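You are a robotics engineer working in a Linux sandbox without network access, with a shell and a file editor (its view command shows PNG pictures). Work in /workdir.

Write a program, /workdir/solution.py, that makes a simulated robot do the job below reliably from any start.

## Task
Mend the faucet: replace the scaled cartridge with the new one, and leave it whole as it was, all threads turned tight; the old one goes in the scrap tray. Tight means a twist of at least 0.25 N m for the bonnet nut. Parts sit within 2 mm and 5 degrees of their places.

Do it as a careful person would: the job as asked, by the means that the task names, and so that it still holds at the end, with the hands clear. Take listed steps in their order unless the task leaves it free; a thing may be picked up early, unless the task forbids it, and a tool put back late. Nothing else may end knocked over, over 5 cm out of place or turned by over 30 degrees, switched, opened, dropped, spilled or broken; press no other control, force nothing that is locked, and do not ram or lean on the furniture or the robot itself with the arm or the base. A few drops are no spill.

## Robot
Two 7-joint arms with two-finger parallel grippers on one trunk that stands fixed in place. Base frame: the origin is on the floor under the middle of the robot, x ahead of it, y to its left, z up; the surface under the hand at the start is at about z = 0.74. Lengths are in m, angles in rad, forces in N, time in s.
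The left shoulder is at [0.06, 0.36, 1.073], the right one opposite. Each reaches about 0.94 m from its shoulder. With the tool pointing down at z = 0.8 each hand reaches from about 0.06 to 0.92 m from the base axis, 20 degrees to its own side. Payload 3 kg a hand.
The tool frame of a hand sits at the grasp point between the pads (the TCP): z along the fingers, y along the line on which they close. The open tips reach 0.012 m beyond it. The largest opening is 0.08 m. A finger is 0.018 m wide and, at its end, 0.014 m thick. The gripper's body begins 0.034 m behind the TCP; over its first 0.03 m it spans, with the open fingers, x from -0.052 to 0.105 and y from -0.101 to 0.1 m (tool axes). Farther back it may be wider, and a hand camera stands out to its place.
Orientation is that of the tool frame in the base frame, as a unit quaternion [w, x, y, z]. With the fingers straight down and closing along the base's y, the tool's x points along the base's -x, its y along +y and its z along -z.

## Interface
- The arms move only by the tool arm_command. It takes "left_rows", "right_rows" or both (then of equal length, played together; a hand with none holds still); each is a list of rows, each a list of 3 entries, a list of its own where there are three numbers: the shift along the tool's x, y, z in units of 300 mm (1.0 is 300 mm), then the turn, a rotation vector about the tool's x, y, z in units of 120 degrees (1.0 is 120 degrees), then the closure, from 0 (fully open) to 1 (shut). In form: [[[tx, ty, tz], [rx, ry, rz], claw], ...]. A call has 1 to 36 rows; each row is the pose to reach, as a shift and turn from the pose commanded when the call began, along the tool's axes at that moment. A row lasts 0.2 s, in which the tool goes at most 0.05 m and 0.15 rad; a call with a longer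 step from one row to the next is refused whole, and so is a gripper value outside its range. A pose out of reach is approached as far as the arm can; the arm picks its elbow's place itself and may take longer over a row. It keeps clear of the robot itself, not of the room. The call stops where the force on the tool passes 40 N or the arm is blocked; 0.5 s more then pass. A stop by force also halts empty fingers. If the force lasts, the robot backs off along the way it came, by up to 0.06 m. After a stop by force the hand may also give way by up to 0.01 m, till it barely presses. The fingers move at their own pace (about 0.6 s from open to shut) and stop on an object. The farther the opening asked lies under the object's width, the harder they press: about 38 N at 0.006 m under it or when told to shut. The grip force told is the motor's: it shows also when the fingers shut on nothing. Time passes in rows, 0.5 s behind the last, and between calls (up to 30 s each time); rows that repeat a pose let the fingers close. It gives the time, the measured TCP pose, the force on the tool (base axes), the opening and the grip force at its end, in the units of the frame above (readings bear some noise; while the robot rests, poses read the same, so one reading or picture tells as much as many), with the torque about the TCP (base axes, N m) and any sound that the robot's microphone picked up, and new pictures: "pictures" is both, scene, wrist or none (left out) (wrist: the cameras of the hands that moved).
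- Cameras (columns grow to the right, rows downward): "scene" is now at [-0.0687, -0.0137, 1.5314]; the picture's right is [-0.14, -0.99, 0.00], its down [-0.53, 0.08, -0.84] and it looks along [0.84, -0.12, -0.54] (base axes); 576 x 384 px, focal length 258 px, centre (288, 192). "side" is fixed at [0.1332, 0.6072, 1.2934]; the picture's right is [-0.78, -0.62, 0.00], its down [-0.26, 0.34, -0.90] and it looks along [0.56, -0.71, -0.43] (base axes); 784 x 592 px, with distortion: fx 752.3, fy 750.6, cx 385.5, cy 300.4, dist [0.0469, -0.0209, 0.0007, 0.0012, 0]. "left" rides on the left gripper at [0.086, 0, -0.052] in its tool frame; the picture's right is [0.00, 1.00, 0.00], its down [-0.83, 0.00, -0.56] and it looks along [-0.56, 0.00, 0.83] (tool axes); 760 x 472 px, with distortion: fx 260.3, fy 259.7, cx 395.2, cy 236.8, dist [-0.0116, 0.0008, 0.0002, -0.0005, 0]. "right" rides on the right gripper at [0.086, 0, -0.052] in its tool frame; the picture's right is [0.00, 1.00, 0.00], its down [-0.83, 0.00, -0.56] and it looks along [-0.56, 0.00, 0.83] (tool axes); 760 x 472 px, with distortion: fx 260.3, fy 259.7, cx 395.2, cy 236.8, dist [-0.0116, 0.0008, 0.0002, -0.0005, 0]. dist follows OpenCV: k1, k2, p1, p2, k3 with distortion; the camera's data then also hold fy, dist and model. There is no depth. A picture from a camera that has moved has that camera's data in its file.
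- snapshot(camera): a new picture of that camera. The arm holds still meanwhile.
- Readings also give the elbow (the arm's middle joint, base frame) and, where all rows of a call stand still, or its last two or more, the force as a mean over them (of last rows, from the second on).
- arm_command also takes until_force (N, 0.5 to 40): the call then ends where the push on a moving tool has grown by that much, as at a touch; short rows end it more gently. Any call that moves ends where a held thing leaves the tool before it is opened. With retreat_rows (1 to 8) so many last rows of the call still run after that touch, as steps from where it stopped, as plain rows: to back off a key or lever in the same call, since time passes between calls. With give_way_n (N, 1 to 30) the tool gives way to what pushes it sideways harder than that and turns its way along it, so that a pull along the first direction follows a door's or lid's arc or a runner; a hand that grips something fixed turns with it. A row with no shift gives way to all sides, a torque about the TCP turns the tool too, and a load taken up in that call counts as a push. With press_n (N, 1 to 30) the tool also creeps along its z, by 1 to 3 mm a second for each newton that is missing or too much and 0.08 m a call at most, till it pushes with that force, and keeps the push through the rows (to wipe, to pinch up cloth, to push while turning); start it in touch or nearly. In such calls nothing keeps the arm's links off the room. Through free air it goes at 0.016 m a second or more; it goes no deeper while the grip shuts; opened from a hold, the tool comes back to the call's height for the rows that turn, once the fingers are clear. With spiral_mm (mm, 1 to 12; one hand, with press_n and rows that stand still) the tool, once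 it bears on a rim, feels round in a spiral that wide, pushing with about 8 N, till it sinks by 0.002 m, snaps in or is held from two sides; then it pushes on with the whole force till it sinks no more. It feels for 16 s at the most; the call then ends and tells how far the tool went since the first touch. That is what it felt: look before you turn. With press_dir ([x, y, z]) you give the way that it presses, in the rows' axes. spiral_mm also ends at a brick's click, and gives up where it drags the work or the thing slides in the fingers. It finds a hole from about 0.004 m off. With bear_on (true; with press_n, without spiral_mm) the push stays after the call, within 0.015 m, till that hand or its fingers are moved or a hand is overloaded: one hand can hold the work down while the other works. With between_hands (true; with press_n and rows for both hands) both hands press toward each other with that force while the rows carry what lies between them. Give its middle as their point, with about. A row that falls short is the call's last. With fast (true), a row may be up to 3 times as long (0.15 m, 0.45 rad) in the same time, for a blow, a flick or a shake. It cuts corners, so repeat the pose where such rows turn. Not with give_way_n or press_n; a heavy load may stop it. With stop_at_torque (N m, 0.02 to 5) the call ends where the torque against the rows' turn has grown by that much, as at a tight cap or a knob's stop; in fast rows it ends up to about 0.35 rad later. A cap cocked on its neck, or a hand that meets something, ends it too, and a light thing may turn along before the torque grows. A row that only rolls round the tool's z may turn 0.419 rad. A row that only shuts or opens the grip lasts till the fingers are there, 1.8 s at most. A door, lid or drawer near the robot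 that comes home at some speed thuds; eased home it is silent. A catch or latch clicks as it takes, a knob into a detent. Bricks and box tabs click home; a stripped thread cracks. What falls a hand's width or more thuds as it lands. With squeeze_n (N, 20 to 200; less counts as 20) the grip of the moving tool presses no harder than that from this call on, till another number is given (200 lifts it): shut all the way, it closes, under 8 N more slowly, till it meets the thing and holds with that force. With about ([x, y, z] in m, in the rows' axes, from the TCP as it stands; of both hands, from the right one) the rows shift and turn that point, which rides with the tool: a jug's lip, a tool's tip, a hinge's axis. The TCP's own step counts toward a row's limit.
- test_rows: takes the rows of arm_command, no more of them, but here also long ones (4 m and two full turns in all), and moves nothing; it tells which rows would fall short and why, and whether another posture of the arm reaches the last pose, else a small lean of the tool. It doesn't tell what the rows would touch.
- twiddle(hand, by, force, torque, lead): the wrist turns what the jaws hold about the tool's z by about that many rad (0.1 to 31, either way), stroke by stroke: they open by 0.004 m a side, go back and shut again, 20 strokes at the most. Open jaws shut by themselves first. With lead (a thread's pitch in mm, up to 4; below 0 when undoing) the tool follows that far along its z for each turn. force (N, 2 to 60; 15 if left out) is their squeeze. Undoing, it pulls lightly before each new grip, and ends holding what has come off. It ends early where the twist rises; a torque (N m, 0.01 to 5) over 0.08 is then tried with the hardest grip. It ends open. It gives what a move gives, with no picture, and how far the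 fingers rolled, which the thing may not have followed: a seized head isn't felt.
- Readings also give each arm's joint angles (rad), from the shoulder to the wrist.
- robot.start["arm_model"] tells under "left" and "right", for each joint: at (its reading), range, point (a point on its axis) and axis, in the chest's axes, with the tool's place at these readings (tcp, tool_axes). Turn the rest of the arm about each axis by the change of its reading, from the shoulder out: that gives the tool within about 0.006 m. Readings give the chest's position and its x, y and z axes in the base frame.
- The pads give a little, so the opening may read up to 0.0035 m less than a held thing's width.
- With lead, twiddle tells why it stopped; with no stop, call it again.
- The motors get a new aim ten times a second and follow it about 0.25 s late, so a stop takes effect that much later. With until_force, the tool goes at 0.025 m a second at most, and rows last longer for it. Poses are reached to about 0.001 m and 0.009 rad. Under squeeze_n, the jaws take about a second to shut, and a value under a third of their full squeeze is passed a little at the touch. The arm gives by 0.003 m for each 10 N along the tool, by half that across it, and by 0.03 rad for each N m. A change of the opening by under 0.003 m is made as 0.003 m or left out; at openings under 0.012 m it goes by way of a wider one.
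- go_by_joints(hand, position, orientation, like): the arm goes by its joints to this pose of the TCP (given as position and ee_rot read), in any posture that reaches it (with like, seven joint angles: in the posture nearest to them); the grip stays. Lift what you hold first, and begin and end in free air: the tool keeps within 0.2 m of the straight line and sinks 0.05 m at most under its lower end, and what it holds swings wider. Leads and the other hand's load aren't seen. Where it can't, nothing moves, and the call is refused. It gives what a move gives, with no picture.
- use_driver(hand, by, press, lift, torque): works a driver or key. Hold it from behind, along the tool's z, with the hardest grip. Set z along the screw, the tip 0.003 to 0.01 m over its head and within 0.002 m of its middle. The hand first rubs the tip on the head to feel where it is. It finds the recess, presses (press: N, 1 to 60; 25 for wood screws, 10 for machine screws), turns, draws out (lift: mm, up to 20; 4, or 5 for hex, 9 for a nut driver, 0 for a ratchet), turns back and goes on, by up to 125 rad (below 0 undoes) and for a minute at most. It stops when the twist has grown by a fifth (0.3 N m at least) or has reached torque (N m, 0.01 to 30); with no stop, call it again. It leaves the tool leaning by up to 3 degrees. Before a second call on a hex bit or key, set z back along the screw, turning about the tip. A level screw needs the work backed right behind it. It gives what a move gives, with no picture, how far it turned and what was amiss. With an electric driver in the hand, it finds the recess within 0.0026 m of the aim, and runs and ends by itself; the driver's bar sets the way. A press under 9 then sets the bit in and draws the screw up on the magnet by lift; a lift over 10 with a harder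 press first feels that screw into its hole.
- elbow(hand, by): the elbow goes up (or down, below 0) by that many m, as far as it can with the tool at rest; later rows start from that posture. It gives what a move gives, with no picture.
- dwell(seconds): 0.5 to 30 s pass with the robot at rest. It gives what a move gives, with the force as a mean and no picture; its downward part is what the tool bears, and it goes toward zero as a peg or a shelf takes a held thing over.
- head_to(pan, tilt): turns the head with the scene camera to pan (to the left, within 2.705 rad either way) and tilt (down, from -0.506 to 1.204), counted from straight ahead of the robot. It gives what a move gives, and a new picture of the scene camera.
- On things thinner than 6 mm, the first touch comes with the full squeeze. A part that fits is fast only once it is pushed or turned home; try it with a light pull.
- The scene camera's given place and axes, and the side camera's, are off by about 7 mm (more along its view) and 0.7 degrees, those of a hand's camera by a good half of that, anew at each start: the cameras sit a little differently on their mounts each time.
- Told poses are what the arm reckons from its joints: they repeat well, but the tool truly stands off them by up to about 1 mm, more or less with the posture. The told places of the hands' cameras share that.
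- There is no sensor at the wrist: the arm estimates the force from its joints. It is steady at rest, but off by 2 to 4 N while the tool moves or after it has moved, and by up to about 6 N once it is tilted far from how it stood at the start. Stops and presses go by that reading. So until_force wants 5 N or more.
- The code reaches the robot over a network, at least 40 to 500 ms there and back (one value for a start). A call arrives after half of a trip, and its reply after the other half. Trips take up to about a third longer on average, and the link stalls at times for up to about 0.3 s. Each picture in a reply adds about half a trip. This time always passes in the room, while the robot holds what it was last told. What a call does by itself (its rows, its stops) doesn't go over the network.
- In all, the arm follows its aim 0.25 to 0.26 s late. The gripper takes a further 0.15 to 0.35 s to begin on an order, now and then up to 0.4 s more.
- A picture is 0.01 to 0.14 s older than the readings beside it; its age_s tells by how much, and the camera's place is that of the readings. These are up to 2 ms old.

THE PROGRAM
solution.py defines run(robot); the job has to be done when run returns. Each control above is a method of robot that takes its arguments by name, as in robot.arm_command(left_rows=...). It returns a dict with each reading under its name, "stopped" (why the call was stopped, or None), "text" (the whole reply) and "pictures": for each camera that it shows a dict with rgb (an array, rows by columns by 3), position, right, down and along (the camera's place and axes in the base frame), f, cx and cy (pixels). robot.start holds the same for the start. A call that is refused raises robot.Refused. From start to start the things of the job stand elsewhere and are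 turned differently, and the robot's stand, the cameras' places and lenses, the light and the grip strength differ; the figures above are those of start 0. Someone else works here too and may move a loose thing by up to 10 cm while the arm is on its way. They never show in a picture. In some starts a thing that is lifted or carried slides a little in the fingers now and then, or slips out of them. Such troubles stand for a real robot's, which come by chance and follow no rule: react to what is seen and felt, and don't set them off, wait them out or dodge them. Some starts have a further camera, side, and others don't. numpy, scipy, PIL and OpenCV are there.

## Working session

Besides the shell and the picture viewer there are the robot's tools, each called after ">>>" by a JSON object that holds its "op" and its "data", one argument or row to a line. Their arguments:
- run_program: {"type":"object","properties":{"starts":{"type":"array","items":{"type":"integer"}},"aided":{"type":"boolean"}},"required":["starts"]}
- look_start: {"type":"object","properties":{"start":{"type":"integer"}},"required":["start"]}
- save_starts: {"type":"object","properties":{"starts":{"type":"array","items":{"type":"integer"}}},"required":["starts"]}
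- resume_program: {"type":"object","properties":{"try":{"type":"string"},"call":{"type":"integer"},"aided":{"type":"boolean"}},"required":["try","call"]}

Start 0 reads:
t: 0.0
left_position: [0.5599, 0.182, 1.1009]
left_ee_rot: [0.0, 0.001, 1.0, 0.0]
left_wrist_force: [0.0, -0.1, -0.1]
left_wrist_torque: [0.0, 0.01, -0.01]
left_width: 0.08
left_finger_force: 0.0
left_joint angles: [0.255, -0.073, 0.086, 2.077, 0.007, 1.138, 0.335]
left_elbow: [0.115, 0.3379, 1.394]
right_position: [0.5059, -0.3175, 1.1501]
right_ee_rot: [0.0, 0.0, 1.0, 0.0]
right_wrist_force: [0.2, -0.2, -0.3]
right_wrist_torque: [0.02, 0.01, 0.0]
right_width: 0.08
right_finger_force: 0.1
right_joint angles: [0.0, -0.351, 0.084, 2.238, 0.03, 1.255, 0.07]
right_elbow: [0.0281, -0.353, 1.398]
chest position: [-0.0, 0.0001, 1.0731]
chest axes: [[1.0, -0.0004, 0.0], [0.0004, 1.0, 0.0], [0.0, 0.0, 1.0]]
head pan, tilt: [-0.143, 0.565]
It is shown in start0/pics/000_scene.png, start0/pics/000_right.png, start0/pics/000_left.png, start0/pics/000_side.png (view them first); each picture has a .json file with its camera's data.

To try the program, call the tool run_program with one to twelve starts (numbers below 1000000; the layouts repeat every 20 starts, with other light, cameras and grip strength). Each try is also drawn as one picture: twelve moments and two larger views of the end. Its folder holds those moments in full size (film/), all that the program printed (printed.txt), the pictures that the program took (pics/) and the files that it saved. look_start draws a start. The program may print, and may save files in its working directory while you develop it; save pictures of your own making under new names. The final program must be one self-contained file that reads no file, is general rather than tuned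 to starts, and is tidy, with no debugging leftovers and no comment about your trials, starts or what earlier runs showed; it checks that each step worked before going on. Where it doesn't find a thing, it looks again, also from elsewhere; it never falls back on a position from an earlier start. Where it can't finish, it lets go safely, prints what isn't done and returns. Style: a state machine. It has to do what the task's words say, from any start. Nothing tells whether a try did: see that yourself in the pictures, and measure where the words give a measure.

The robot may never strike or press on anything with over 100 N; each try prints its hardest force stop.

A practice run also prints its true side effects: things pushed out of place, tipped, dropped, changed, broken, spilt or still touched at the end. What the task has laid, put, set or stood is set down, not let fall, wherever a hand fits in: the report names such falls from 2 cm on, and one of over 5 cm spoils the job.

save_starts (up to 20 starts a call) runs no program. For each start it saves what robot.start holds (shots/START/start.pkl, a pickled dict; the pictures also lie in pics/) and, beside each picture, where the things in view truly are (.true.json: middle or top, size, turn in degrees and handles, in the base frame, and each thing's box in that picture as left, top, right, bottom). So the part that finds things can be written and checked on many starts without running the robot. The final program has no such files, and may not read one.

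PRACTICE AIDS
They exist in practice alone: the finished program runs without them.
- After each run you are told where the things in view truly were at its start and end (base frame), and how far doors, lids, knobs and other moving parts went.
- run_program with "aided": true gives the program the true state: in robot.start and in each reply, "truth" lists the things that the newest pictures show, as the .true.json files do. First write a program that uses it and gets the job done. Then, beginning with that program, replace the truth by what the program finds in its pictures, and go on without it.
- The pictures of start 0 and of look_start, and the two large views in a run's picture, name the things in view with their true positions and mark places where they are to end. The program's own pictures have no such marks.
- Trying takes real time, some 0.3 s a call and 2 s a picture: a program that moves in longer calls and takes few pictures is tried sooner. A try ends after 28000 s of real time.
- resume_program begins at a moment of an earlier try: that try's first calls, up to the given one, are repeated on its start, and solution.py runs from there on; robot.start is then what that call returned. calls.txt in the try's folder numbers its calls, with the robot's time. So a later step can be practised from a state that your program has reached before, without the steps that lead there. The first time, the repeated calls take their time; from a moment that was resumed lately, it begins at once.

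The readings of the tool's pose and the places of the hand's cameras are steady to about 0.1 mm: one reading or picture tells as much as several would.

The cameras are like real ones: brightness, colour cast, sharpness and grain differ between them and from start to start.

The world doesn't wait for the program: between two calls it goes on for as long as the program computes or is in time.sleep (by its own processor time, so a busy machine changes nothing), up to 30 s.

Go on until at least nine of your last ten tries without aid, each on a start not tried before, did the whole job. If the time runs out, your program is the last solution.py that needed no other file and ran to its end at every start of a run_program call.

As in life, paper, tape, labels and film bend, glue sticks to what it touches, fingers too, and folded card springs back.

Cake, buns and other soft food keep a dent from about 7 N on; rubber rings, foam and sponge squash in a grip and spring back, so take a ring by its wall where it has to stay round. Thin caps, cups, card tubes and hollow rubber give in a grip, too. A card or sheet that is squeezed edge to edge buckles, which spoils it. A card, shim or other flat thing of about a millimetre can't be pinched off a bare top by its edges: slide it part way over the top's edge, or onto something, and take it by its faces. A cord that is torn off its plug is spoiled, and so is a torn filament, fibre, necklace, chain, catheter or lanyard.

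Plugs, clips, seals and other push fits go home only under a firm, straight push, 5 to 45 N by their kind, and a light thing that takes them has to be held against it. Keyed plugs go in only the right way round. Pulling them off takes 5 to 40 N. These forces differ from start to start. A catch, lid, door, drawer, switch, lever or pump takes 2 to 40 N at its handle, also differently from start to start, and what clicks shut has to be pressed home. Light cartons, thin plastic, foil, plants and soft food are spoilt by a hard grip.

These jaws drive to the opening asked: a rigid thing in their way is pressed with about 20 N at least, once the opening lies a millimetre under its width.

```bash
cd /workdir; ls -laR . | head -50; for f in start0/pics/*.json; do echo $f; cat $f; echo; done; nproc; free -g; python3 -c "import cv2, scipy, numpy; print(cv2.__version__, scipy.__version__, numpy.__version__)"; pip list 2>/dev/null
```

```text
.:
total 16
drwxr-xr-x  4 agent agent 4096 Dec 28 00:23 .
drwxr-xr-x 22 root  root  4096 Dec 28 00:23 ..
drwxr-xr-x  2 agent agent 4096 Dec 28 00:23 pics
drwxr-xr-x  3 agent agent 4096 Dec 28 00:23 start0

./pics:
total 8
drwxr-xr-x 2 agent agent 4096 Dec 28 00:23 .
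drwxr-xr-x 4 agent agent 4096 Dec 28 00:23 ..

./start0:
total 12
drwxr-xr-x 3 agent agent 4096 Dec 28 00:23 .
drwxr-xr-x 4 agent agent 4096 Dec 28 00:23 ..
drwxr-xr-x 2 agent agent 4096 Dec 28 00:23 pics

./start0/pics:
total 2036
drwxr-xr-x 2 agent agent   4096 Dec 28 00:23 .
drwxr-xr-x 3 agent agent   4096 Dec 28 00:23 ..
-rw-r--r-- 1 agent agent    275 Jan  1  1970 000_left.json
-rw-r--r-- 1 agent agent 532186 Jan  1  1970 000_left.png
-rw-r--r-- 1 agent agent    276 Jan  1  1970 000_right.json
-rw-r--r-- 1 agent agent 533415 Jan  1  1970 000_right.png
-rw-r--r-- 1 agent agent    200 Jan  1  1970 000_scene.json
-rw-r--r-- 1 agent agent 347068 Jan  1  1970 000_scene.png
-rw-r--r-- 1 agent agent    277 Jan  1  1970 000_side.json
-rw-r--r-- 1 agent agent 641938 Jan  1  1970 000_side.png
start0/pics/000_left.json
{"position": [0.4736, 0.1825, 1.1527], "right": [0.0009, 1.0, -0.001], "down": [0.8266, -0.0002, 0.5629], "along": [0.5629, -0.0014, -0.8266], "f": 260.3, "cx": 395.2, "cy": 236.8, "fy": 259.7, "dist": [-0.0116, 0.0008, 0.0002, -0.0005, 0], "model": "radial", "age_s": 0.032}
start0/pics/000_right.json
{"position": [0.4191, -0.3183, 1.2018], "right": [0.0004, 1.0, -0.0015], "down": [0.8267, 0.0005, 0.5626], "along": [0.5626, -0.0016, -0.8267], "f": 260.3, "cx": 395.2, "cy": 236.8, "fy": 259.7, "dist": [-0.0116, 0.0008, 0.0002, -0.0005, 0], "model": "radial", "age_s": 0.031}
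start0/pics/000_scene.json
{"position": [-0.0687, -0.0137, 1.5314], "right": [-0.1429, -0.9897, 0.0], "down": [-0.531, 0.0767, -0.8439], "along": [0.8352, -0.1206, -0.5365], "f": 257.5, "cx": 288.0, "cy": 192.0, "age_s": 0.037}
start0/pics/000_side.json
{"position": [0.1332, 0.6072, 1.2934], "right": [-0.7849, -0.6196, 0.0], "down": [-0.2646, 0.3353, -0.9042], "along": [0.5602, -0.7097, -0.4271], "f": 752.3, "cx": 385.5, "cy": 300.4, "fy": 750.6, "dist": [0.0469, -0.0209, 0.0007, 0.0012, 0], "model": "radial", "age_s": 0.024}
2
               total        used        free      shared  buff/cache   available
Mem:               3           0           3           0           0           3
Swap:              0           0           0
4.12.0 1.16.1 2.3.5
```

View /workdir/start0/pics/000_scene.png

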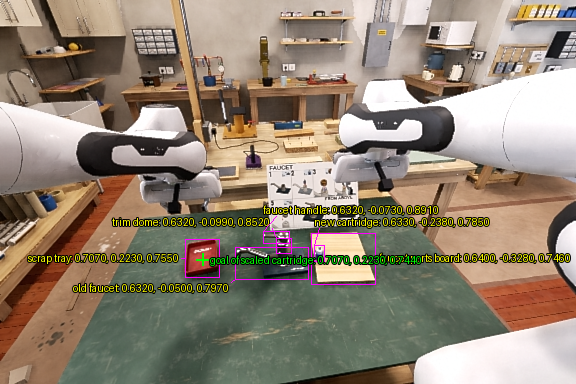

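View /workdir/start0/pics/000_right.png

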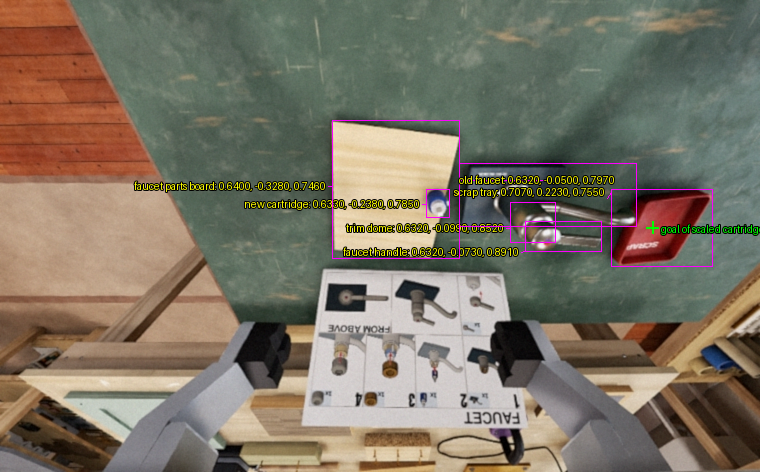

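View /workdir/start0/pics/000_left.png

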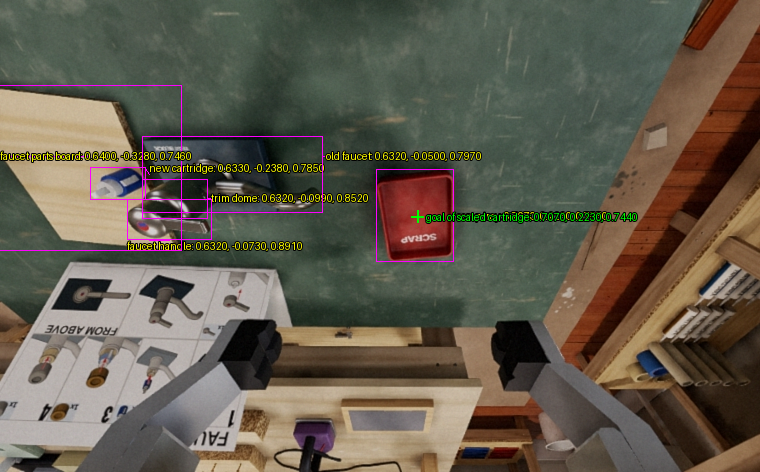

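View /workdir/start0/pics/000_side.png

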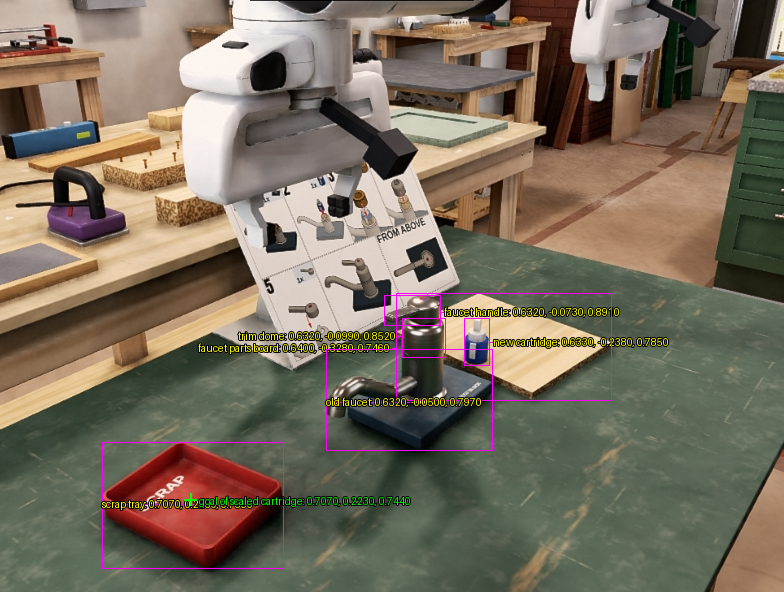

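>>> {"op": "save_starts", "data": {
  "starts": [0,1,2,3,4,5,6,7,8,9,10,11,12,13,14,15,16,17,18,19]
}}

```text
shots/0: start.pkl, pics/000_scene.true.json, pics/000_right.true.json, pics/000_left.true.json, pics/000_side.true.json
shots/1: start.pkl, pics/000_scene.true.json, pics/000_right.true.json, pics/000_left.true.json, pics/000_side.true.json
shots/2: start.pkl, pics/000_scene.true.json, pics/000_right.true.json, pics/000_left.true.json, pics/000_side.true.json
shots/3: start.pkl, pics/000_scene.true.json, pics/000_right.true.json, pics/000_left.true.json, pics/000_side.true.json
shots/4: start.pkl, pics/000_scene.true.json, pics/000_right.true.json, pics/000_left.true.json, pics/000_side.true.json
shots/5: start.pkl, pics/000_scene.true.json, pics/000_right.true.json, pics/000_left.true.json, pics/000_side.true.json
shots/6: start.pkl, pics/000_scene.true.json, pics/000_right.true.json, pics/000_left.true.json, pics/000_side.true.json
shots/7: start.pkl, pics/000_scene.true.json, pics/000_right.true.json, pics/000_left.true.json, pics/000_side.true.json
shots/8: start.pkl, pics/000_scene.true.json, pics/000_right.true.json, pics/000_left.true.json, pics/000_side.true.json
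shots/9: start.pkl, pics/000_scene.true.json, pics/000_right.true.json, pics/000_left.true.json, pics/000_side.true.json
shots/10: start.pkl, pics/000_scene.true.json, pics/000_right.true.json, pics/000_left.true.json, pics/000_side.true.json
shots/11: start.pkl, pics/000_scene.true.json, pics/000_right.true.json, pics/000_left.true.json, pics/000_side.true.json
shots/12: start.pkl, pics/000_scene.true.json, pics/000_right.true.json, pics/000_left.true.json, pics/000_side.true.json
shots/13: start.pkl, pics/000_scene.true.json, pics/000_right.true.json, pics/000_left.true.json, pics/000_side.true.json
shots/14: start.pkl, pics/000_scene.true.json, pics/000_right.true.json, pics/000_left.true.json, pics/000_side.true.json
shots/15: start.pkl, pics/000_scene.true.json, pics/000_right.true.json, pics/000_left.true.json, pics/000_side.true.json
shots/16: start.pkl, pics/000_scene.true.json, pics/000_right.true.json, pics/000_left.true.json, pics/000_side.true.json
shots/17: start.pkl, pics/000_scene.true.json, pics/000_right.true.json, pics/000_left.true.json, pics/000_side.true.json
shots/18: start.pkl, pics/000_scene.true.json, pics/000_right.true.json, pics/000_left.true.json, pics/000_side.true.json
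shots/19: start.pkl, pics/000_scene.true.json, pics/000_right.true.json, pics/000_left.true.json, pics/000_side.true.json
```

```bash
cd /workdir; ls -R shots/0; cat shots/0/pics/000_right.true.json; echo; python3 -c "
import pickle
d=pickle.load(open('shots/0/start.pkl','rb'))
for k,v in d.items():
    if k=='pictures':
        for c,p in v.items(): print(c,{a:(b if a!='rgb' else b.shape) for a,b in p.items()})
    else: print(k,repr(v))
"
```

```text
shots/0:
pics
start.pkl

shots/0/pics:
000_left.json
000_left.png
000_left.true.json
000_right.json
000_right.png
000_right.true.json
000_scene.json
000_scene.png
000_scene.true.json
000_side.json
000_side.png
000_side.true.json
{"time_s": 0.0, "things": [{"name": "new cartridge", "centre": [0.633, -0.238, 0.785], "size": [0.035, 0.038, 0.066], "yaw": -165.0, "tilt": 0, "foot_top_z": [0.752, 0.818], "box": [426, 189, 449, 217]}, {"name": "trim dome", "centre": [0.632, -0.099, 0.852], "size": [0.056, 0.056, 0.039], "yaw": -90.0, "tilt": 0, "foot_top_z": [0.832, 0.871], "box": [510, 202, 555, 242]}, {"name": "faucet handle", "centre": [0.632, -0.073, 0.891], "size": [0.095, 0.042, 0.032], "yaw": -90.0, "tilt": 0, "foot_top_z": [0.875, 0.907], "box": [525, 221, 601, 251]}, {"name": "scrap tray", "top": [0.707, 0.223, 0.744], "size": [0.104, 0.144], "yaw": -83.0}, {"name": "scrap tray", "centre": [0.707, 0.223, 0.755], "size": [0.12, 0.16, 0.03], "yaw": -83.0, "tilt": 0, "foot_top_z": [0.74, 0.77], "box": [611, 189, 712, 266]}, {"name": "faucet parts board", "centre": [0.64, -0.328, 0.746], "size": [0.21, 0.26, 0.012], "yaw": -97.0, "tilt": 0, "foot_top_z": [0.74, 0.752], "box": [332, 120, 459, 258]}, {"name": "old faucet", "centre": [0.632, -0.05, 0.797], "size": [0.269, 0.12, 0.114], "yaw": -90.0, "tilt": 0, "foot_top_z":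 [0.74, 0.854], "box": [459, 163, 636, 226]}]}
stopped None
text 't: 0.0\nleft_position: [0.5599, 0.182, 1.1009]\nleft_ee_rot: [0.0, 0.001, 1.0, 0.0]\nleft_wrist_force: [0.0, -0.1, -0.1]\nleft_wrist_torque: [0.0, 0.01, -0.01]\nleft_width: 0.08\nleft_finger_force: 0.0\nleft_joint angles: [0.255, -0.073, 0.086, 2.077, 0.007, 1.138, 0.335]\nleft_elbow: [0.115, 0.3379, 1.394]\nright_position: [0.5059, -0.3175, 1.1501]\nright_ee_rot: [0.0, 0.0, 1.0, 0.0]\nright_wrist_force: [0.2, -0.2, -0.3]\nright_wrist_torque: [0.02, 0.01, 0.0]\nright_width: 0.08\nright_finger_force: 0.1\nright_joint angles: [0.0, -0.351, 0.084, 2.238, 0.03, 1.255, 0.07]\nright_elbow: [0.0281, -0.353, 1.398]\nchest position: [-0.0, 0.0001, 1.0731]\nchest axes: [[1.0, -0.0004, 0.0], [0.0004, 1.0, 0.0], [0.0, 0.0, 1.0]]\nhead pan, tilt: [-0.143, 0.565]'
t 0.0
left_position [0.5599, 0.182, 1.1009]
left_ee_rot [0.0, 0.001, 1.0, 0.0]
left_wrist_force [0.0, -0.1, -0.1]
left_wrist_torque [0.0, 0.01, -0.01]
left_width 0.08
left_finger_force 0.0
left_joint angles [0.255, -0.073, 0.086, 2.077, 0.007, 1.138, 0.335]
left_elbow [0.115, 0.3379, 1.394]
right_position [0.5059, -0.3175, 1.1501]
right_ee_rot [0.0, 0.0, 1.0, 0.0]
right_wrist_force [0.2, -0.2, -0.3]
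right_wrist_torque [0.02, 0.01, 0.0]
right_width 0.08
right_finger_force 0.1
right_joint angles [0.0, -0.351, 0.084, 2.238, 0.03, 1.255, 0.07]
right_elbow [0.0281, -0.353, 1.398]
chest position [-0.0, 0.0001, 1.0731]
chest axes [[1.0, -0.0004, 0.0], [0.0004, 1.0, 0.0], [0.0, 0.0, 1.0]]
head pan, tilt [-0.143, 0.565]
scene {'position': array([-0.0687, -0.0137,  1.5314]), 'right': array([-0.1429, -0.9897,  0.    ]), 'down': array([-0.531 ,  0.0767, -0.8439]), 'along': array([ 0.8352, -0.1206, -0.5365]), 'f': 257.5, 'cx': 288.0, 'cy': 192.0, 'age_s': 0.037, 'rgb': (384, 576, 3)}
right {'position': array([ 0.4191, -0.3183,  1.2018]), 'right': array([ 4.0e-04,  1.0e+00, -1.5e-03]), 'down': array([8.267e-01, 5.000e-04, 5.626e-01]), 'along': array([ 0.5626, -0.0016, -0.8267]), 'f': 260.3, 'cx': 395.2, 'cy': 236.8, 'fy': 259.7, 'dist': array([-0.0116,  0.0008,  0.0002, -0.0005,  0.    ]), 'model': 'radial', 'age_s': 0.031, 'rgb': (472, 760, 3)}
left {'position': array([0.4736, 0.1825, 1.1527]), 'right': array([ 9.e-04,  1.e+00, -1.e-03]), 'down': array([ 8.266e-01, -2.000e-04,  5.629e-01]), 'along': array([ 0.5629, -0.0014, -0.8266]), 'f': 260.3, 'cx': 395.2, 'cy': 236.8, 'fy': 259.7, 'dist': array([-0.0116,  0.0008,  0.0002, -0.0005,  0.    ]), 'model': 'radial', 'age_s': 0.032, 'rgb': (472, 760, 3)}
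side {'position': array([0.1332, 0.6072, 1.2934]), 'right': array([-0.7849, -0.6196,  0.    ]), 'down': array([-0.2646,  0.3353, -0.9042]), 'along': array([ 0.5602, -0.7097, -0.4271]), 'f': 752.3, 'cx': 385.5, 'cy': 300.4, 'fy': 750.6, 'dist': array([ 0.0469, -0.0209,  0.0007,  0.0012,  0.    ]), 'model': 'radial', 'age_s': 0.024, 'rgb': (592, 784, 3)}
arm_model {'left': {'at': [0.25429, -0.07278, 0.085, 2.07677, 0.00681, 1.13726, 0.3351], 'range': [[-2.86234, 2.86234], [-1.72788, 1.72788], [-2.86234, 2.86234], [0.10472, 3.03687], [-2.86234, 2.86234], [-0.57596, 3.12414], [-3.64774, 2.07694]], 'point': [[0.06, 0.36, 0.0], [0.06, 0.36, 0.0], [0.0378, 0.3658, 0.3152], [0.1154, 0.3384, 0.3211], [0.4769, 0.2115, 0.2347], [0.4769, 0.2115, 0.2347], [0.5599, 0.1825, 0.1277]], 'axis': [[0.0, 0.0, -1.0], [0.2516, 0.9678, 0.0], [0.0704, -0.0183, -0.9974], [0.3325, 0.9431, 0.0062], [-0.8567, 0.2993, 0.4201], [0.3299, 0.944, 0.0001], [-0.0001, 0.0, 1.0]], 'slides': [False, False, False, False, False, False, False], 'tcp': [0.56, 0.1825, 0.0277], 'tool_axes': [[-1.0, 0.001, -0.0001], [0.001, 1.0, 0.0], [0.0001, 0.0, -1.0]]}, 'right': {'at': [-0.00017, -0.35116, 0.08412, 2.23716, 0.02985, 1.25489, 0.06981], 'range': [[-2.86234, 2.86234], [-1.72788, 1.72788], [-2.86234, 2.86234], [0.10472, 3.03687], [-2.86234, 2.86234], [-0.57596, 3.12414], [-3.64774, 2.07694]], 'point': [[0.06, -0.36, 0.0], [0.06, -0.36, 0.0], [-0.0487, -0.36, 0.2967], [0.0285, -0.3531, 0.325], [0.418, -0.3235, 0.284], [0.418, -0.3235, 0.284], [0.5058, -0.3174, 0.177]], 'axis': [[0.0, 0.0, 1.0], [0.0002, 1.0, 0.0], [-0.344, 0.0001, 0.939], [-0.0787, 0.9965, -0.0289], [0.9482, 0.0659, -0.3109], [-0.0695, 0.9976, -0.0005], [-0.0002, -0.0005, -1.0]], 'slides': [False, False, False, False, False, False, False], 'tcp': [0.5057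, -0.3175, 0.077], 'tool_axes': [[-1.0, 0.0003, 0.0002], [0.0003, 1.0, -0.0005], [-0.0002, -0.0005, -1.0]]}}
```

```bash
cd /workdir; python3 -c "
import json,glob,pickle
for s in range(20):
    T={}
    for f in glob.glob(f'shots/{s}/pics/*.true.json'):
        d=json.load(open(f))
        L=d if isinstance(d,list) else d.get('things',d)
        for t in L: T[t['name']]=t
    d=pickle.load(open(f'shots/{s}/start.pkl','rb'))
    print('== start',s, list(d['pictures']), d['left_position'], d['right_position'])
    for n,t in T.items(): print('  ',{k:v for k,v in t.items() if k!='box'})
" | cut -c1-260 | head -200
```

```text
== start 0 ['scene', 'right', 'left', 'side'] [0.5599, 0.182, 1.1009] [0.5059, -0.3175, 1.1501]
   {'name': 'new cartridge', 'centre': [0.633, -0.238, 0.785], 'size': [0.035, 0.038, 0.066], 'yaw': -165.0, 'tilt': 0, 'foot_top_z': [0.752, 0.818]}
   {'name': 'trim dome', 'centre': [0.632, -0.099, 0.852], 'size': [0.056, 0.056, 0.039], 'yaw': -90.0, 'tilt': 0, 'foot_top_z': [0.832, 0.871]}
   {'name': 'faucet handle', 'centre': [0.632, -0.073, 0.891], 'size': [0.095, 0.042, 0.032], 'yaw': -90.0, 'tilt': 0, 'foot_top_z': [0.875, 0.907]}
   {'name': 'scrap tray', 'centre': [0.707, 0.223, 0.755], 'size': [0.12, 0.16, 0.03], 'yaw': -83.0, 'tilt': 0, 'foot_top_z': [0.74, 0.77]}
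   {'name': 'faucet parts board', 'centre': [0.64, -0.328, 0.746], 'size': [0.21, 0.26, 0.012], 'yaw': -97.0, 'tilt': 0, 'foot_top_z': [0.74, 0.752]}
   {'name': 'old faucet', 'centre': [0.632, -0.05, 0.797], 'size': [0.269, 0.12, 0.114], 'yaw': -90.0, 'tilt': 0, 'foot_top_z': [0.74, 0.854]}
== start 1 ['scene', 'right', 'left', 'side'] [0.5108, 0.182, 1.0974] [0.5458, -0.2645, 1.1608]
   {'name': 'new cartridge', 'centre': [0.589, -0.226, 0.785], 'size': [0.035, 0.038, 0.066], 'yaw': 111.0, 'tilt': 0, 'foot_top_z': [0.752, 0.818]}
   {'name': 'trim dome', 'centre': [0.682, -0.099, 0.852], 'size': [0.056, 0.056, 0.039], 'yaw': -90.0, 'tilt': 0, 'foot_top_z': [0.832, 0.871]}
   {'name': 'faucet handle', 'centre': [0.682, -0.073, 0.891], 'size': [0.095, 0.042, 0.032], 'yaw': -90.0, 'tilt': 0, 'foot_top_z': [0.875, 0.907]}
   {'name': 'scaled cartridge', 'centre': [0.681, -0.099, 0.858], 'size': [0.035, 0.038, 0.066], 'yaw': -90.0, 'tilt': 0, 'foot_top_z': [0.825, 0.891]}
   {'name': 'scrap tray', 'centre': [0.679, 0.244, 0.755], 'size': [0.12, 0.16, 0.03], 'yaw': -106.0, 'tilt': 0, 'foot_top_z': [0.74, 0.77]}
   {'name': 'faucet parts board', 'centre': [0.693, -0.317, 0.746], 'size': [0.21, 0.26, 0.012], 'yaw': -85.0, 'tilt': 0, 'foot_top_z': [0.74, 0.752]}
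   {'name': 'old faucet', 'centre': [0.682, -0.05, 0.797], 'size': [0.269, 0.12, 0.114], 'yaw': -90.0, 'tilt': 0, 'foot_top_z': [0.74, 0.854]}
== start 2 ['scene', 'right', 'left', 'side'] [0.4665, 0.2214, 1.116] [0.4877, -0.2578, 1.1267]
   {'name': 'new cartridge', 'centre': [0.714, -0.203, 0.785], 'size': [0.035, 0.038, 0.066], 'yaw': 70.0, 'tilt': 0, 'foot_top_z': [0.752, 0.818]}
   {'name': 'trim dome', 'centre': [0.732, -0.049, 0.852], 'size': [0.056, 0.056, 0.039], 'yaw': -90.0, 'tilt': 0, 'foot_top_z': [0.832, 0.871]}
   {'name': 'faucet handle', 'centre': [0.732, -0.023, 0.891], 'size': [0.095, 0.042, 0.032], 'yaw': -90.0, 'tilt': 0, 'foot_top_z': [0.875, 0.907]}
   {'name': 'scrap tray', 'top': [0.798, 0.286, 0.744], 'size': [0.104, 0.144], 'yaw': -75.0}
== start 3 ['scene', 'right', 'left', 'side'] [0.568, 0.2269, 1.1067] [0.4945, -0.1932, 1.131]
   {'name': 'new cartridge', 'centre': [0.716, -0.126, 0.759], 'size': [0.035, 0.038, 0.066], 'yaw': -170.0, 'tilt': 90, 'foot_top_z': [0.74, 0.778]}
   {'name': 'trim dome', 'centre': [0.632, -0.049, 0.852], 'size': [0.056, 0.056, 0.039], 'yaw': -90.0, 'tilt': 0, 'foot_top_z': [0.832, 0.871]}
   {'name': 'faucet handle', 'centre': [0.632, -0.023, 0.891], 'size': [0.095, 0.042, 0.032], 'yaw': -90.0, 'tilt': 0, 'foot_top_z': [0.875, 0.907]}
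   {'name': 'scrap tray', 'centre': [0.677, 0.289, 0.755], 'size': [0.12, 0.16, 0.03], 'yaw': -76.0, 'tilt': 0, 'foot_top_z': [0.74, 0.77]}
   {'name': 'old faucet', 'centre': [0.632, 0.0, 0.797], 'size': [0.269, 0.12, 0.114], 'yaw': -90.0, 'tilt': 0, 'foot_top_z': [0.74, 0.854]}
   {'name': 'faucet parts board', 'centre': [0.663, -0.304, 0.746], 'size': [0.21, 0.26, 0.012], 'yaw': -80.0, 'tilt': 0, 'foot_top_z': [0.74, 0.752]}
== start 4 ['scene', 'right', 'left', 'side'] [0.571, 0.329, 1.1757] [0.4741, -0.2208, 1.1395]
   {'name': 'new cartridge', 'centre': [0.882, -0.181, 0.785], 'size': [0.035, 0.038, 0.066], 'yaw': -16.0, 'tilt': 0, 'foot_top_z': [0.752, 0.818]}
   {'name': 'trim dome', 'centre': [0.732, 0.001, 0.852], 'size': [0.056, 0.056, 0.039], 'yaw': -90.0, 'tilt': 0, 'foot_top_z': [0.832, 0.871]}
   {'name': 'faucet handle', 'centre': [0.732, 0.027, 0.891], 'size': [0.095, 0.042, 0.032], 'yaw': -90.0, 'tilt': 0, 'foot_top_z': [0.875, 0.907]}
   {'name': 'scrap tray', 'top': [0.804, 0.313, 0.744], 'size': [0.104, 0.144], 'yaw': -84.0}
== start 5 ['scene', 'right', 'left', 'side'] [0.519, 0.2604, 1.1135] [0.5821, -0.3295, 1.0868]
   {'name': 'new cartridge', 'centre': [0.686, -0.206, 0.785], 'size': [0.035, 0.038, 0.066], 'yaw': -81.0, 'tilt': 0, 'foot_top_z': [0.752, 0.818]}
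   {'name': 'trim dome', 'centre': [0.732, -0.049, 0.852], 'size': [0.056, 0.056, 0.039], 'yaw': -90.0, 'tilt': 0, 'foot_top_z': [0.832, 0.871]}
   {'name': 'faucet handle', 'centre': [0.732, -0.023, 0.891], 'size': [0.095, 0.042, 0.032], 'yaw': -90.0, 'tilt': 0, 'foot_top_z': [0.875, 0.907]}
   {'name': 'scrap tray', 'top': [0.793, 0.293, 0.744], 'size': [0.104, 0.144], 'yaw': -118.0}
   {'name': 'faucet parts board', 'centre': [0.757, -0.301, 0.746], 'size': [0.21, 0.26, 0.012], 'yaw': -86.0, 'tilt': 0, 'foot_top_z': [0.74, 0.752]}
== start 6 ['scene', 'right', 'left', 'side'] [0.6536, 0.2142, 1.1748] [0.6372, -0.2652, 1.0828]
   {'name': 'new cartridge', 'centre': [0.725, -0.179, 0.785], 'size': [0.035, 0.038, 0.066], 'yaw': 141.0, 'tilt': 0, 'foot_top_z': [0.752, 0.818]}
   {'name': 'trim dome', 'centre': [0.682, -0.049, 0.852], 'size': [0.056, 0.056, 0.039], 'yaw': -90.0, 'tilt': 0, 'foot_top_z': [0.832, 0.871]}
   {'name': 'faucet handle', 'centre': [0.682, -0.023, 0.891], 'size': [0.095, 0.042, 0.032], 'yaw': -90.0, 'tilt': 0, 'foot_top_z': [0.875, 0.907]}
   {'name': 'scrap tray', 'centre': [0.675, 0.295, 0.755], 'size': [0.12, 0.16, 0.03], 'yaw': -80.0, 'tilt': 0, 'foot_top_z': [0.74, 0.77]}
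   {'name': 'faucet parts board', 'centre': [0.697, -0.284, 0.746], 'size': [0.21, 0.26, 0.012], 'yaw': -78.0, 'tilt': 0, 'foot_top_z': [0.74, 0.752]}
   {'name': 'old faucet', 'centre': [0.682, 0.0, 0.797], 'size': [0.269, 0.12, 0.114], 'yaw': -90.0, 'tilt': 0, 'foot_top_z': [0.74, 0.854]}
   {'name': 'faucet leaflet', 'centre': [0.963, -0.242, 0.873], 'size': [0.42, 0.193, 0.265], 'yaw': -91.0, 'tilt': 0, 'foot_top_z': [0.74, 1.005]}
== start 7 ['scene', 'right', 'left', 'side'] [0.6243, 0.2829, 1.1297] [0.5103, -0.1861, 1.1149]
   {'name': 'new cartridge', 'centre': [0.718, -0.228, 0.785], 'size': [0.035, 0.038, 0.066], 'yaw': 152.0, 'tilt': 0, 'foot_top_z': [0.752, 0.818]}
   {'name': 'trim dome', 'centre': [0.632, -0.049, 0.852], 'size': [0.056, 0.056, 0.039], 'yaw': -90.0, 'tilt': 0, 'foot_top_z': [0.832, 0.871]}
   {'name': 'faucet handle', 'centre': [0.632, -0.023, 0.891], 'size': [0.095, 0.042, 0.032], 'yaw': -90.0, 'tilt': 0, 'foot_top_z': [0.875, 0.907]}
   {'name': 'scrap tray', 'centre': [0.627, 0.257, 0.755], 'size': [0.12, 0.16, 0.03], 'yaw': -116.0, 'tilt': 0, 'foot_top_z': [0.74, 0.77]}
   {'name': 'old faucet', 'centre': [0.632, 0.0, 0.797], 'size': [0.269, 0.12, 0.114], 'yaw': -90.0, 'tilt': 0, 'foot_top_z': [0.74, 0.854]}
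   {'name': 'faucet parts board', 'centre': [0.645, -0.305, 0.746], 'size': [0.21, 0.26, 0.012], 'yaw': -72.0, 'tilt': 0, 'foot_top_z': [0.74, 0.752]}
== start 8 ['scene', 'right', 'left', 'side'] [0.5304, 0.1948, 1.089] [0.5396, -0.2731, 1.1705]
   {'name': 'new cartridge', 'centre': [0.706, -0.274, 0.785], 'size': [0.035, 0.038, 0.066], 'yaw': 96.0, 'tilt': 0, 'foot_top_z': [0.752, 0.818]}
   {'name': 'trim dome', 'centre': [0.682, -0.049, 0.852], 'size': [0.056, 0.056, 0.039], 'yaw': -90.0, 'tilt': 0, 'foot_top_z': [0.832, 0.871]}
   {'name': 'faucet handle', 'centre': [0.682, -0.023, 0.891], 'size': [0.095, 0.042, 0.032], 'yaw': -90.0, 'tilt': 0, 'foot_top_z': [0.875, 0.907]}
   {'name': 'scrap tray', 'centre': [0.688, 0.299, 0.755], 'size': [0.12, 0.16, 0.03], 'yaw': -90.0, 'tilt': 0, 'foot_top_z': [0.74, 0.77]}
   {'name': 'old faucet', 'centre': [0.682, 0.0, 0.797], 'size': [0.269, 0.12, 0.114], 'yaw': -90.0, 'tilt': 0, 'foot_top_z': [0.74, 0.854]}
== start 9 ['scene', 'right', 'left', 'side'] [0.5109, 0.2859, 1.1246] [0.5443, -0.1954, 1.1532]
   {'name': 'new cartridge', 'centre': [0.836, -0.174, 0.785], 'size': [0.035, 0.038, 0.066], 'yaw': 86.0, 'tilt': 0, 'foot_top_z': [0.752, 0.818]}
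   {'name': 'trim dome', 'centre': [0.732, 0.001, 0.852], 'size': [0.056, 0.056, 0.039], 'yaw': -90.0, 'tilt': 0, 'foot_top_z': [0.832, 0.871]}
   {'name': 'faucet handle', 'centre': [0.732, 0.027, 0.891], 'size': [0.095, 0.042, 0.032], 'yaw': -90.0, 'tilt': 0, 'foot_top_z': [0.875, 0.907]}
   {'name': 'scrap tray', 'top': [0.766, 0.29, 0.744], 'size': [0.104, 0.144], 'yaw': -67.0}
== start 10 ['scene', 'right', 'left', 'side'] [0.5111, 0.177, 1.1547] [0.6179, -0.3107, 1.1566]
   {'name': 'new cartridge', 'centre': [0.583, -0.307, 0.785], 'size': [0.035, 0.038, 0.066], 'yaw': 179.0, 'tilt': 0, 'foot_top_z': [0.752, 0.818]}
   {'name': 'trim dome', 'centre': [0.632, -0.049, 0.852], 'size': [0.056, 0.056, 0.039], 'yaw': -90.0, 'tilt': 0, 'foot_top_z': [0.832, 0.871]}
   {'name': 'faucet handle', 'centre': [0.632, -0.023, 0.891], 'size': [0.095, 0.042, 0.032], 'yaw': -90.0, 'tilt': 0, 'foot_top_z': [0.875, 0.907]}
   {'name': 'scrap tray', 'centre': [0.645, 0.254, 0.755], 'size': [0.12, 0.16, 0.03], 'yaw': -92.0, 'tilt': 0, 'foot_top_z': [0.74, 0.77]}
   {'name': 'faucet parts board', 'centre': [0.634, -0.289, 0.746], 'size': [0.21, 0.26, 0.012], 'yaw': -100.0, 'tilt': 0, 'foot_top_z': [0.74, 0.752]}
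   {'name': 'faucet leaflet', 'centre': [0.913, -0.282, 0.873], 'size': [0.42, 0.193, 0.265], 'yaw': -93.0, 'tilt': 0, 'foot_top_z': [0.74, 1.005]}
== start 11 ['scene', 'right', 'left', 'side'] [0.5969, 0.1831, 1.0769] [0.5016, -0.2313, 1.1691]
   {'name': 'new cartridge', 'centre': [0.622, -0.188, 0.785], 'size': [0.035, 0.038, 0.066], 'yaw': 13.0, 'tilt': 0, 'foot_top_z': [0.752, 0.818]}
   {'name': 'trim dome', 'centre': [0.682, -0.049, 0.852], 'size': [0.056, 0.056, 0.039], 'yaw': -90.0, 'tilt': 0, 'foot_top_z': [0.832, 0.871]}
   {'name': 'faucet handle', 'centre': [0.682, -0.023, 0.891], 'size': [0.095, 0.042, 0.032], 'yaw': -90.0, 'tilt': 0, 'foot_top_z': [0.875, 0.907]}
   {'name': 'scrap tray', 'centre': [0.672, 0.267, 0.755], 'size': [0.12, 0.16, 0.03], 'yaw': -108.0, 'tilt': 0, 'foot_top_z': [0.74, 0.77]}
   {'name': 'old faucet', 'centre': [0.682, 0.0, 0.797], 'size': [0.269, 0.12, 0.114], 'yaw': -90.0, 'tilt': 0, 'foot_top_z': [0.74, 0.854]}
== start 12 ['scene', 'right', 'left', 'side'] [0.5907, 0.1909, 1.1753] [0.5729, -0.3182, 1.1053]
   {'name': 'new cartridge', 'centre': [0.803, -0.242, 0.785], 'size': [0.035, 0.038, 0.066], 'yaw': 120.0, 'tilt': 0, 'foot_top_z': [0.752, 0.818]}
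   {'name': 'trim dome', 'centre': [0.732, -0.049, 0.852], 'size': [0.056, 0.056, 0.039], 'yaw': -90.0, 'tilt': 0, 'foot_top_z': [0.832, 0.871]}
   {'name': 'faucet handle', 'centre': [0.732, -0.023, 0.891], 'size': [0.095, 0.042, 0.032], 'yaw': -90.0, 'tilt': 0, 'foot_top_z': [0.875, 0.907]}
   {'name': 'scrap tray', 'centre': [0.728, 0.224, 0.755], 'size': [0.12, 0.16, 0.03], 'yaw': -85.0, 'tilt': 0, 'foot_top_z': [0.74, 0.77]}
   {'name': 'faucet parts board', 'centre': [0.742, -0.274, 0.746], 'size': [0.21, 0.26, 0.012], 'yaw': -93.0, 'tilt': 0, 'foot_top_z': [0.74, 0.752]}
== start 13 ['scene', 'right', 'left', 'side'] [0.5523, 0.1424, 1.143] [0.4921, -0.2642, 1.1156]
   {'name': 'new cartridge', 'centre': [0.702, -0.403, 0.785], 'size': [0.035, 0.038, 0.066], 'yaw': -32.0, 'tilt': 0, 'foot_top_z': [0.752, 0.818]}
   {'name': 'trim dome', 'centre': [0.632, -0.099, 0.852], 'size': [0.056, 0.056, 0.039], 'yaw': -90.0, 'tilt': 0, 'foot_top_z': [0.832, 0.871]}
   {'name': 'faucet handle', 'centre': [0.632, -0.073, 0.891], 'size': [0.095, 0.042, 0.032], 'yaw': -90.0, 'tilt': 0, 'foot_top_z': [0.875, 0.907]}
   {'name': 'scrap tray', 'centre': [0.674, 0.229, 0.755], 'size': [0.12, 0.16, 0.03], 'yaw': -64.0, 'tilt': 0, 'foot_top_z': [0.74, 0.77]}
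   {'name': 'faucet parts board', 'centre': [0.65, -0.309, 0.746], 'size': [0.21, 0.26, 0.012], 'yaw': -88.0, 'tilt': 0, 'foot_top_z': [0.74, 0.752]}
   {'name': 'old faucet', 'centre': [0.632, -0.05, 0.797], 'size': [0.269, 0.12, 0.114], 'yaw': -90.0, 'tilt': 0, 'foot_top_z': [0.74, 0.854]}
== start 14 ['scene', 'right', 'left', 'side'] [0.5488, 0.219, 1.1639] [0.5106, -0.2883, 1.1421]
   {'name': 'new cartridge', 'centre': [0.736, -0.269, 0.785], 'size': [0.035, 0.038, 0.066], 'yaw': -141.0, 'tilt': 0, 'foot_top_z': [0.752, 0.818]}
   {'name': 'trim dome', 'centre': [0.632, -0.049, 0.852], 'size': [0.056, 0.056, 0.039], 'yaw': -90.0, 'tilt': 0, 'foot_top_z': [0.832, 0.871]}
   {'name': 'faucet handle', 'centre': [0.632, -0.023, 0.891], 'size': [0.095, 0.042, 0.032], 'yaw': -90.0, 'tilt': 0, 'foot_top_z': [0.875, 0.907]}
   {'name': 'scrap tray', 'centre': [0.639, 0.254, 0.755], 'size': [0.12, 0.16, 0.03], 'yaw': -95.0, 'tilt': 0, 'foot_top_z': [0.74, 0.77]}
   {'name': 'faucet parts board', 'centre': [0.655, -0.309, 0.746], 'size': [0.21, 0.26, 0.012], 'yaw': -75.0, 'tilt': 0, 'foot_top_z': [0.74, 0.752]}
== start 15 ['scene', 'right', 'left', 'side'] [0.6505, 0.1945, 1.0985] [0.4416, -0.2654, 1.0983]
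   {'name': 'new cartridge', 'centre': [0.669, -0.241, 0.785], 'size': [0.035, 0.038, 0.066], 'yaw': 172.0, 'tilt': 0, 'foot_top_z': [0.752, 0.818]}
   {'name': 'trim dome', 'centre': [0.732, -0.049, 0.852], 'size': [0.056, 0.056, 0.039], 'yaw': -90.0, 'tilt': 0, 'foot_top_z': [0.832, 0.871]}
   {'name': 'faucet handle', 'centre': [0.732, -0.023, 0.891], 'size': [0.095, 0.042, 0.032], 'yaw': -90.0, 'tilt': 0, 'foot_top_z': [0.875, 0.907]}
   {'name': 'scrap tray', 'centre': [0.772, 0.248, 0.755], 'size': [0.12, 0.16, 0.03], 'yaw': -114.0, 'tilt': 0, 'foot_top_z': [0.74, 0.77]}
   {'name': 'old faucet', 'centre': [0.732, 0.0, 0.797], 'size': [0.269, 0.12, 0.114], 'yaw': -90.0, 'tilt': 0, 'foot_top_z': [0.74, 0.854]}
   {'name': 'faucet parts board', 'centre': [0.716, -0.302, 0.746], 'size': [0.21, 0.26, 0.012], 'yaw': -114.0, 'tilt': 0, 'foot_top_z': [0.74, 0.752]}
== start 16 ['scene', 'right', 'left', 'side'] [0.5223, 0.3223, 1.1681] [0.5891, -0.1311, 1.164]
   {'name': 'new cartridge', 'centre': [0.591, -0.142, 0.785], 'size': [0.035, 0.038, 0.066], 'yaw': -138.0, 'tilt': 0, 'foot_top_z': [0.752, 0.818]}
   {'name': 'trim dome', 'centre': [0.632, 0.051, 0.852], 'size': [0.056, 0.056, 0.039], 'yaw': -90.0, 'tilt': 0, 'foot_top_z': [0.832, 0.871]}
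   {'name': 'faucet handle', 'centre': [0.632, 0.077, 0.891], 'size': [0.095, 0.042, 0.032], 'yaw': -90.0, 'tilt': 0, 'foot_top_z': [0.875, 0.907]}
   {'name': 'scrap tray', 'top': [0.707, 0.386, 0.744], 'size': [0.104, 0.144], 'yaw': -51.0}
   {'name': 'faucet parts board', 'centre': [0.664, -0.197, 0.746], 'size': [0.21, 0.26, 0.012], 'yaw': -98.0, 'tilt': 0, 'foot_top_z': [0.74, 0.752]}
   {'name': 'old faucet', 'centre': [0.632, 0.1, 0.797], 'size': [0.269, 0.12, 0.114], 'yaw': -90.0, 'tilt': 0, 'foot_top_z': [0.74, 0.854]}
== start 17 ['scene', 'right', 'left', 'side'] [0.5166, 0.179, 1.0845] [0.6129, -0.2939, 1.1046]
   {'name': 'new cartridge', 'centre': [0.646, -0.259, 0.785], 'size': [0.035, 0.038, 0.066], 'yaw': -40.0, 'tilt': 0, 'foot_top_z': [0.752, 0.818]}
   {'name': 'trim dome', 'centre': [0.632, -0.049, 0.852], 'size': [0.056, 0.056, 0.039], 'yaw': -90.0, 'tilt': 0, 'foot_top_z': [0.832, 0.871]}
   {'name': 'faucet handle', 'centre': [0.632, -0.023, 0.891], 'size': [0.095, 0.042, 0.032], 'yaw': -90.0, 'tilt': 0, 'foot_top_z': [0.875, 0.907]}
   {'name': 'scrap tray', 'centre': [0.623, 0.272, 0.755], 'size': [0.12, 0.16, 0.03], 'yaw': -106.0, 'tilt': 0, 'foot_top_z': [0.74, 0.77]}
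   {'name': 'faucet parts board', 'centre': [0.661, -0.277, 0.746], 'size': [0.21, 0.26, 0.012], 'yaw': -90.0, 'tilt': 0, 'foot_top_z': [0.74, 0.752]}
   {'name': 'old faucet', 'centre': [0.632, 0.0, 0.797], 'size': [0.269, 0.12, 0.114], 'yaw': -90.0, 'tilt': 0, 'foot_top_z': [0.74, 0.854]}
   {'name': 'faucet leaflet', 'centre': [0.919, -0.178, 0.873], 'size': [0.42, 0.193, 0.265], 'yaw': -92.0, 'tilt': 0, 'foot_top_z': [0.74, 1.005]}
== start 18 ['scene', 'right', 'left', 'side'] [0.5726, 0.1254, 1.1397] [0.5627, -0.3351, 1.1335]
   {'name': 'new cartridge', 'centre': [0.854, -0.384, 0.768], 'size': [0.035, 0.038, 0.066], 'yaw': 89.0, 'tilt': 66, 'foot_top_z': [0.731, 0.804]}
   {'name': 'trim dome', 'centre': [0.682, -0.099, 0.852], 'size': [0.056, 0.056, 0.039], 'yaw': -90.0, 'tilt': 0, 'foot_top_z': [0.832, 0.871]}
   {'name': 'faucet handle', 'centre': [0.682, -0.073, 0.891], 'size': [0.095, 0.042, 0.032], 'yaw': -90.0, 'tilt': 0, 'foot_top_z': [0.875, 0.907]}
   {'name': 'scrap tray', 'centre': [0.704, 0.237, 0.755], 'size': [0.12, 0.16, 0.03], 'yaw': -105.0, 'tilt': 0, 'foot_top_z': [0.74, 0.77]}
   {'name': 'faucet parts board', 'centre': [0.683, -0.375, 0.746], 'size': [0.21, 0.26, 0.012], 'yaw': -79.0, 'tilt': 0, 'foot_top_z': [0.74, 0.752]}
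   {'name': 'old faucet', 'centre': [0.682, -0.05, 0.797], 'size': [0.269, 0.12, 0.114], 'yaw': -90.0, 'tilt': 0, 'foot_top_z': [0.74, 0.854]}
== start 19 ['scene', 'right', 'left', 'side'] [0.6087, 0.2735, 1.1736] [0.5179, -0.2319, 1.1466]
   {'name': 'new cartridge', 'centre': [0.674, -0.266, 0.785], 'size': [0.035, 0.038, 0.066], 'yaw': 7.0, 'tilt': 0, 'foot_top_z': [0.752, 0.818]}
   {'name': 'trim dome', 'centre': [0.732, -0.049, 0.852], 'size': [0.056, 0.056, 0.039], 'yaw': -90.0, 'tilt': 0, 'foot_top_z': [0.832, 0.871]}
   {'name': 'faucet handle', 'centre': [0.732, -0.023, 0.891], 'size': [0.095, 0.042, 0.032], 'yaw': -90.0, 'tilt': 0, 'foot_top_z': [0.875, 0.907]}
   {'name': 'scrap tray', 'top': [0.812, 0.279, 0.744], 'size': [0.104, 0.144], 'yaw': -107.0}
```

```bash
cd /workdir; mkdir -p v; python3 -c "
import cv2,numpy as np
ims=[cv2.imread(f'shots/{s}/pics/000_side.png') for s in range(20)]
print([i.shape for i in ims])
for k in range(0,20,6):
    L=[cv2.resize(i,(660,496)) for i in ims[k:k+6]]
    while len(L)<6: L.append(np.zeros_like(L[0]))
    cv2.imwrite(f'v/side{k}.png',np.vstack([np.hstack(L[:3]),np.hstack(L[3:])]))
"
python3 -c "
import pickle
for s in range(20):
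    d=pickle.load(open(f'shots/{s}/start.pkl','rb'))
    print(s,[(c,p['rgb'].shape[:2],p['f']) for c,p in d['pictures'].items()], d['chest position'], d['head pan, tilt'])
"
```

```text
[(592, 784, 3), (592, 784, 3), (592, 784, 3), (592, 784, 3), (592, 784, 3), (592, 784, 3), (592, 784, 3), (592, 784, 3), (592, 784, 3), (592, 784, 3), (592, 784, 3), (592, 784, 3), (592, 784, 3), (592, 784, 3), (592, 784, 3), (592, 784, 3), (592, 784, 3), (592, 784, 3), (592, 784, 3), (592, 784, 3)]
0 [('scene', (384, 576), 257.5), ('right', (472, 760), 260.3), ('left', (472, 760), 260.3), ('side', (592, 784), 752.3)] [-0.0, 0.0001, 1.0731] [-0.143, 0.565]
1 [('scene', (384, 576), 242.2), ('right', (472, 760), 260.3), ('left', (472, 760), 260.3), ('side', (592, 784), 797.9)] [-0.0001, -0.0, 1.0729] [-0.051, 0.785]
2 [('scene', (384, 576), 278.2), ('right', (472, 760), 260.3), ('left', (472, 760), 260.3), ('side', (592, 784), 777.7)] [-0.0, 0.0001, 1.073] [0.068, 0.719]
3 [('scene', (384, 576), 218.9), ('right', (472, 760), 260.3), ('left', (472, 760), 260.3), ('side', (592, 784), 751.2)] [0.0, 0.0, 1.0732] [0.007, 0.794]
4 [('scene', (384, 576), 221.4), ('right', (472, 760), 260.3), ('left', (472, 760), 260.3), ('side', (592, 784), 797.9)] [-0.0002, 0.0001, 1.073] [0.061, 0.717]
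5 [('scene', (384, 576), 271.2), ('right', (472, 760), 260.3), ('left', (472, 760), 260.3), ('side', (592, 784), 797.9)] [-0.0, -0.0001, 1.0732] [0.091, 0.742]
6 [('scene', (384, 576), 235.3), ('right', (472, 760), 260.3), ('left', (472, 760), 260.3), ('side', (592, 784), 797.9)] [0.0001, 0.0, 1.073] [0.012, 0.756]
7 [('scene', (384, 576), 254.5), ('right', (472, 760), 260.3), ('left', (472, 760), 260.3), ('side', (592, 784), 797.9)] [0.0001, -0.0, 1.073] [-0.017, 0.812]
8 [('scene', (384, 576), 294.8), ('right', (472, 760), 260.3), ('left', (472, 760), 260.3), ('side', (592, 784), 759.2)] [-0.0001, 0.0001, 1.0729] [0.014, 0.571]
9 [('scene', (384, 576), 230.2), ('right', (472, 760), 260.3), ('left', (472, 760), 260.3), ('side', (592, 784), 797.9)] [-0.0001, 0.0001, 1.0732] [0.141, 0.719]
10 [('scene', (384, 576), 267.1), ('right', (472, 760), 260.3), ('left', (472, 760), 260.3), ('side', (592, 784), 797.9)] [-0.0, 0.0002, 1.0729] [-0.042, 0.773]
11 [('scene', (384, 576), 293.6), ('right', (472, 760), 260.3), ('left', (472, 760), 260.3), ('side', (592, 784), 761.4)] [-0.0, -0.0, 1.0731] [0.131, 0.794]
12 [('scene', (384, 576), 288.9), ('right', (472, 760), 260.3), ('left', (472, 760), 260.3), ('side', (592, 784), 748.9)] [-0.0002, -0.0, 1.0731] [0.003, 0.719]
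13 [('scene', (384, 576), 267.0), ('right', (472, 760), 260.3), ('left', (472, 760), 260.3), ('side', (592, 784), 797.9)] [0.0002, -0.0001, 1.0729] [0.0, 0.775]
14 [('scene', (384, 576), 227.5), ('right', (472, 760), 260.3), ('left', (472, 760), 260.3), ('side', (592, 784), 797.9)] [-0.0001, 0.0, 1.0731] [0.003, 0.792]
15 [('scene', (384, 576), 233.4), ('right', (472, 760), 260.3), ('left', (472, 760), 260.3), ('side', (592, 784), 797.9)] [0.0, -0.0, 1.073] [0.063, 0.754]
16 [('scene', (384, 576), 249.6), ('right', (472, 760), 260.3), ('left', (472, 760), 260.3), ('side', (592, 784), 766.2)] [-0.0001, 0.0, 1.0731] [0.115, 0.777]
17 [('scene', (384, 576), 227.3), ('right', (472, 760), 260.3), ('left', (472, 760), 260.3), ('side', (592, 784), 797.5)] [-0.0, 0.0001, 1.0731] [0.099, 0.778]
18 [('scene', (384, 576), 238.1), ('right', (472, 760), 260.3), ('left', (472, 760), 260.3), ('side', (592, 784), 754.2)] [0.0, 0.0, 1.073] [-0.058, 0.756]
19 [('scene', (384, 576), 227.4), ('right', (472, 760), 260.3), ('left', (472, 760), 260.3), ('side', (592, 784), 759.9)] [-0.0, 0.0001, 1.073] [0.073, 0.742]
```

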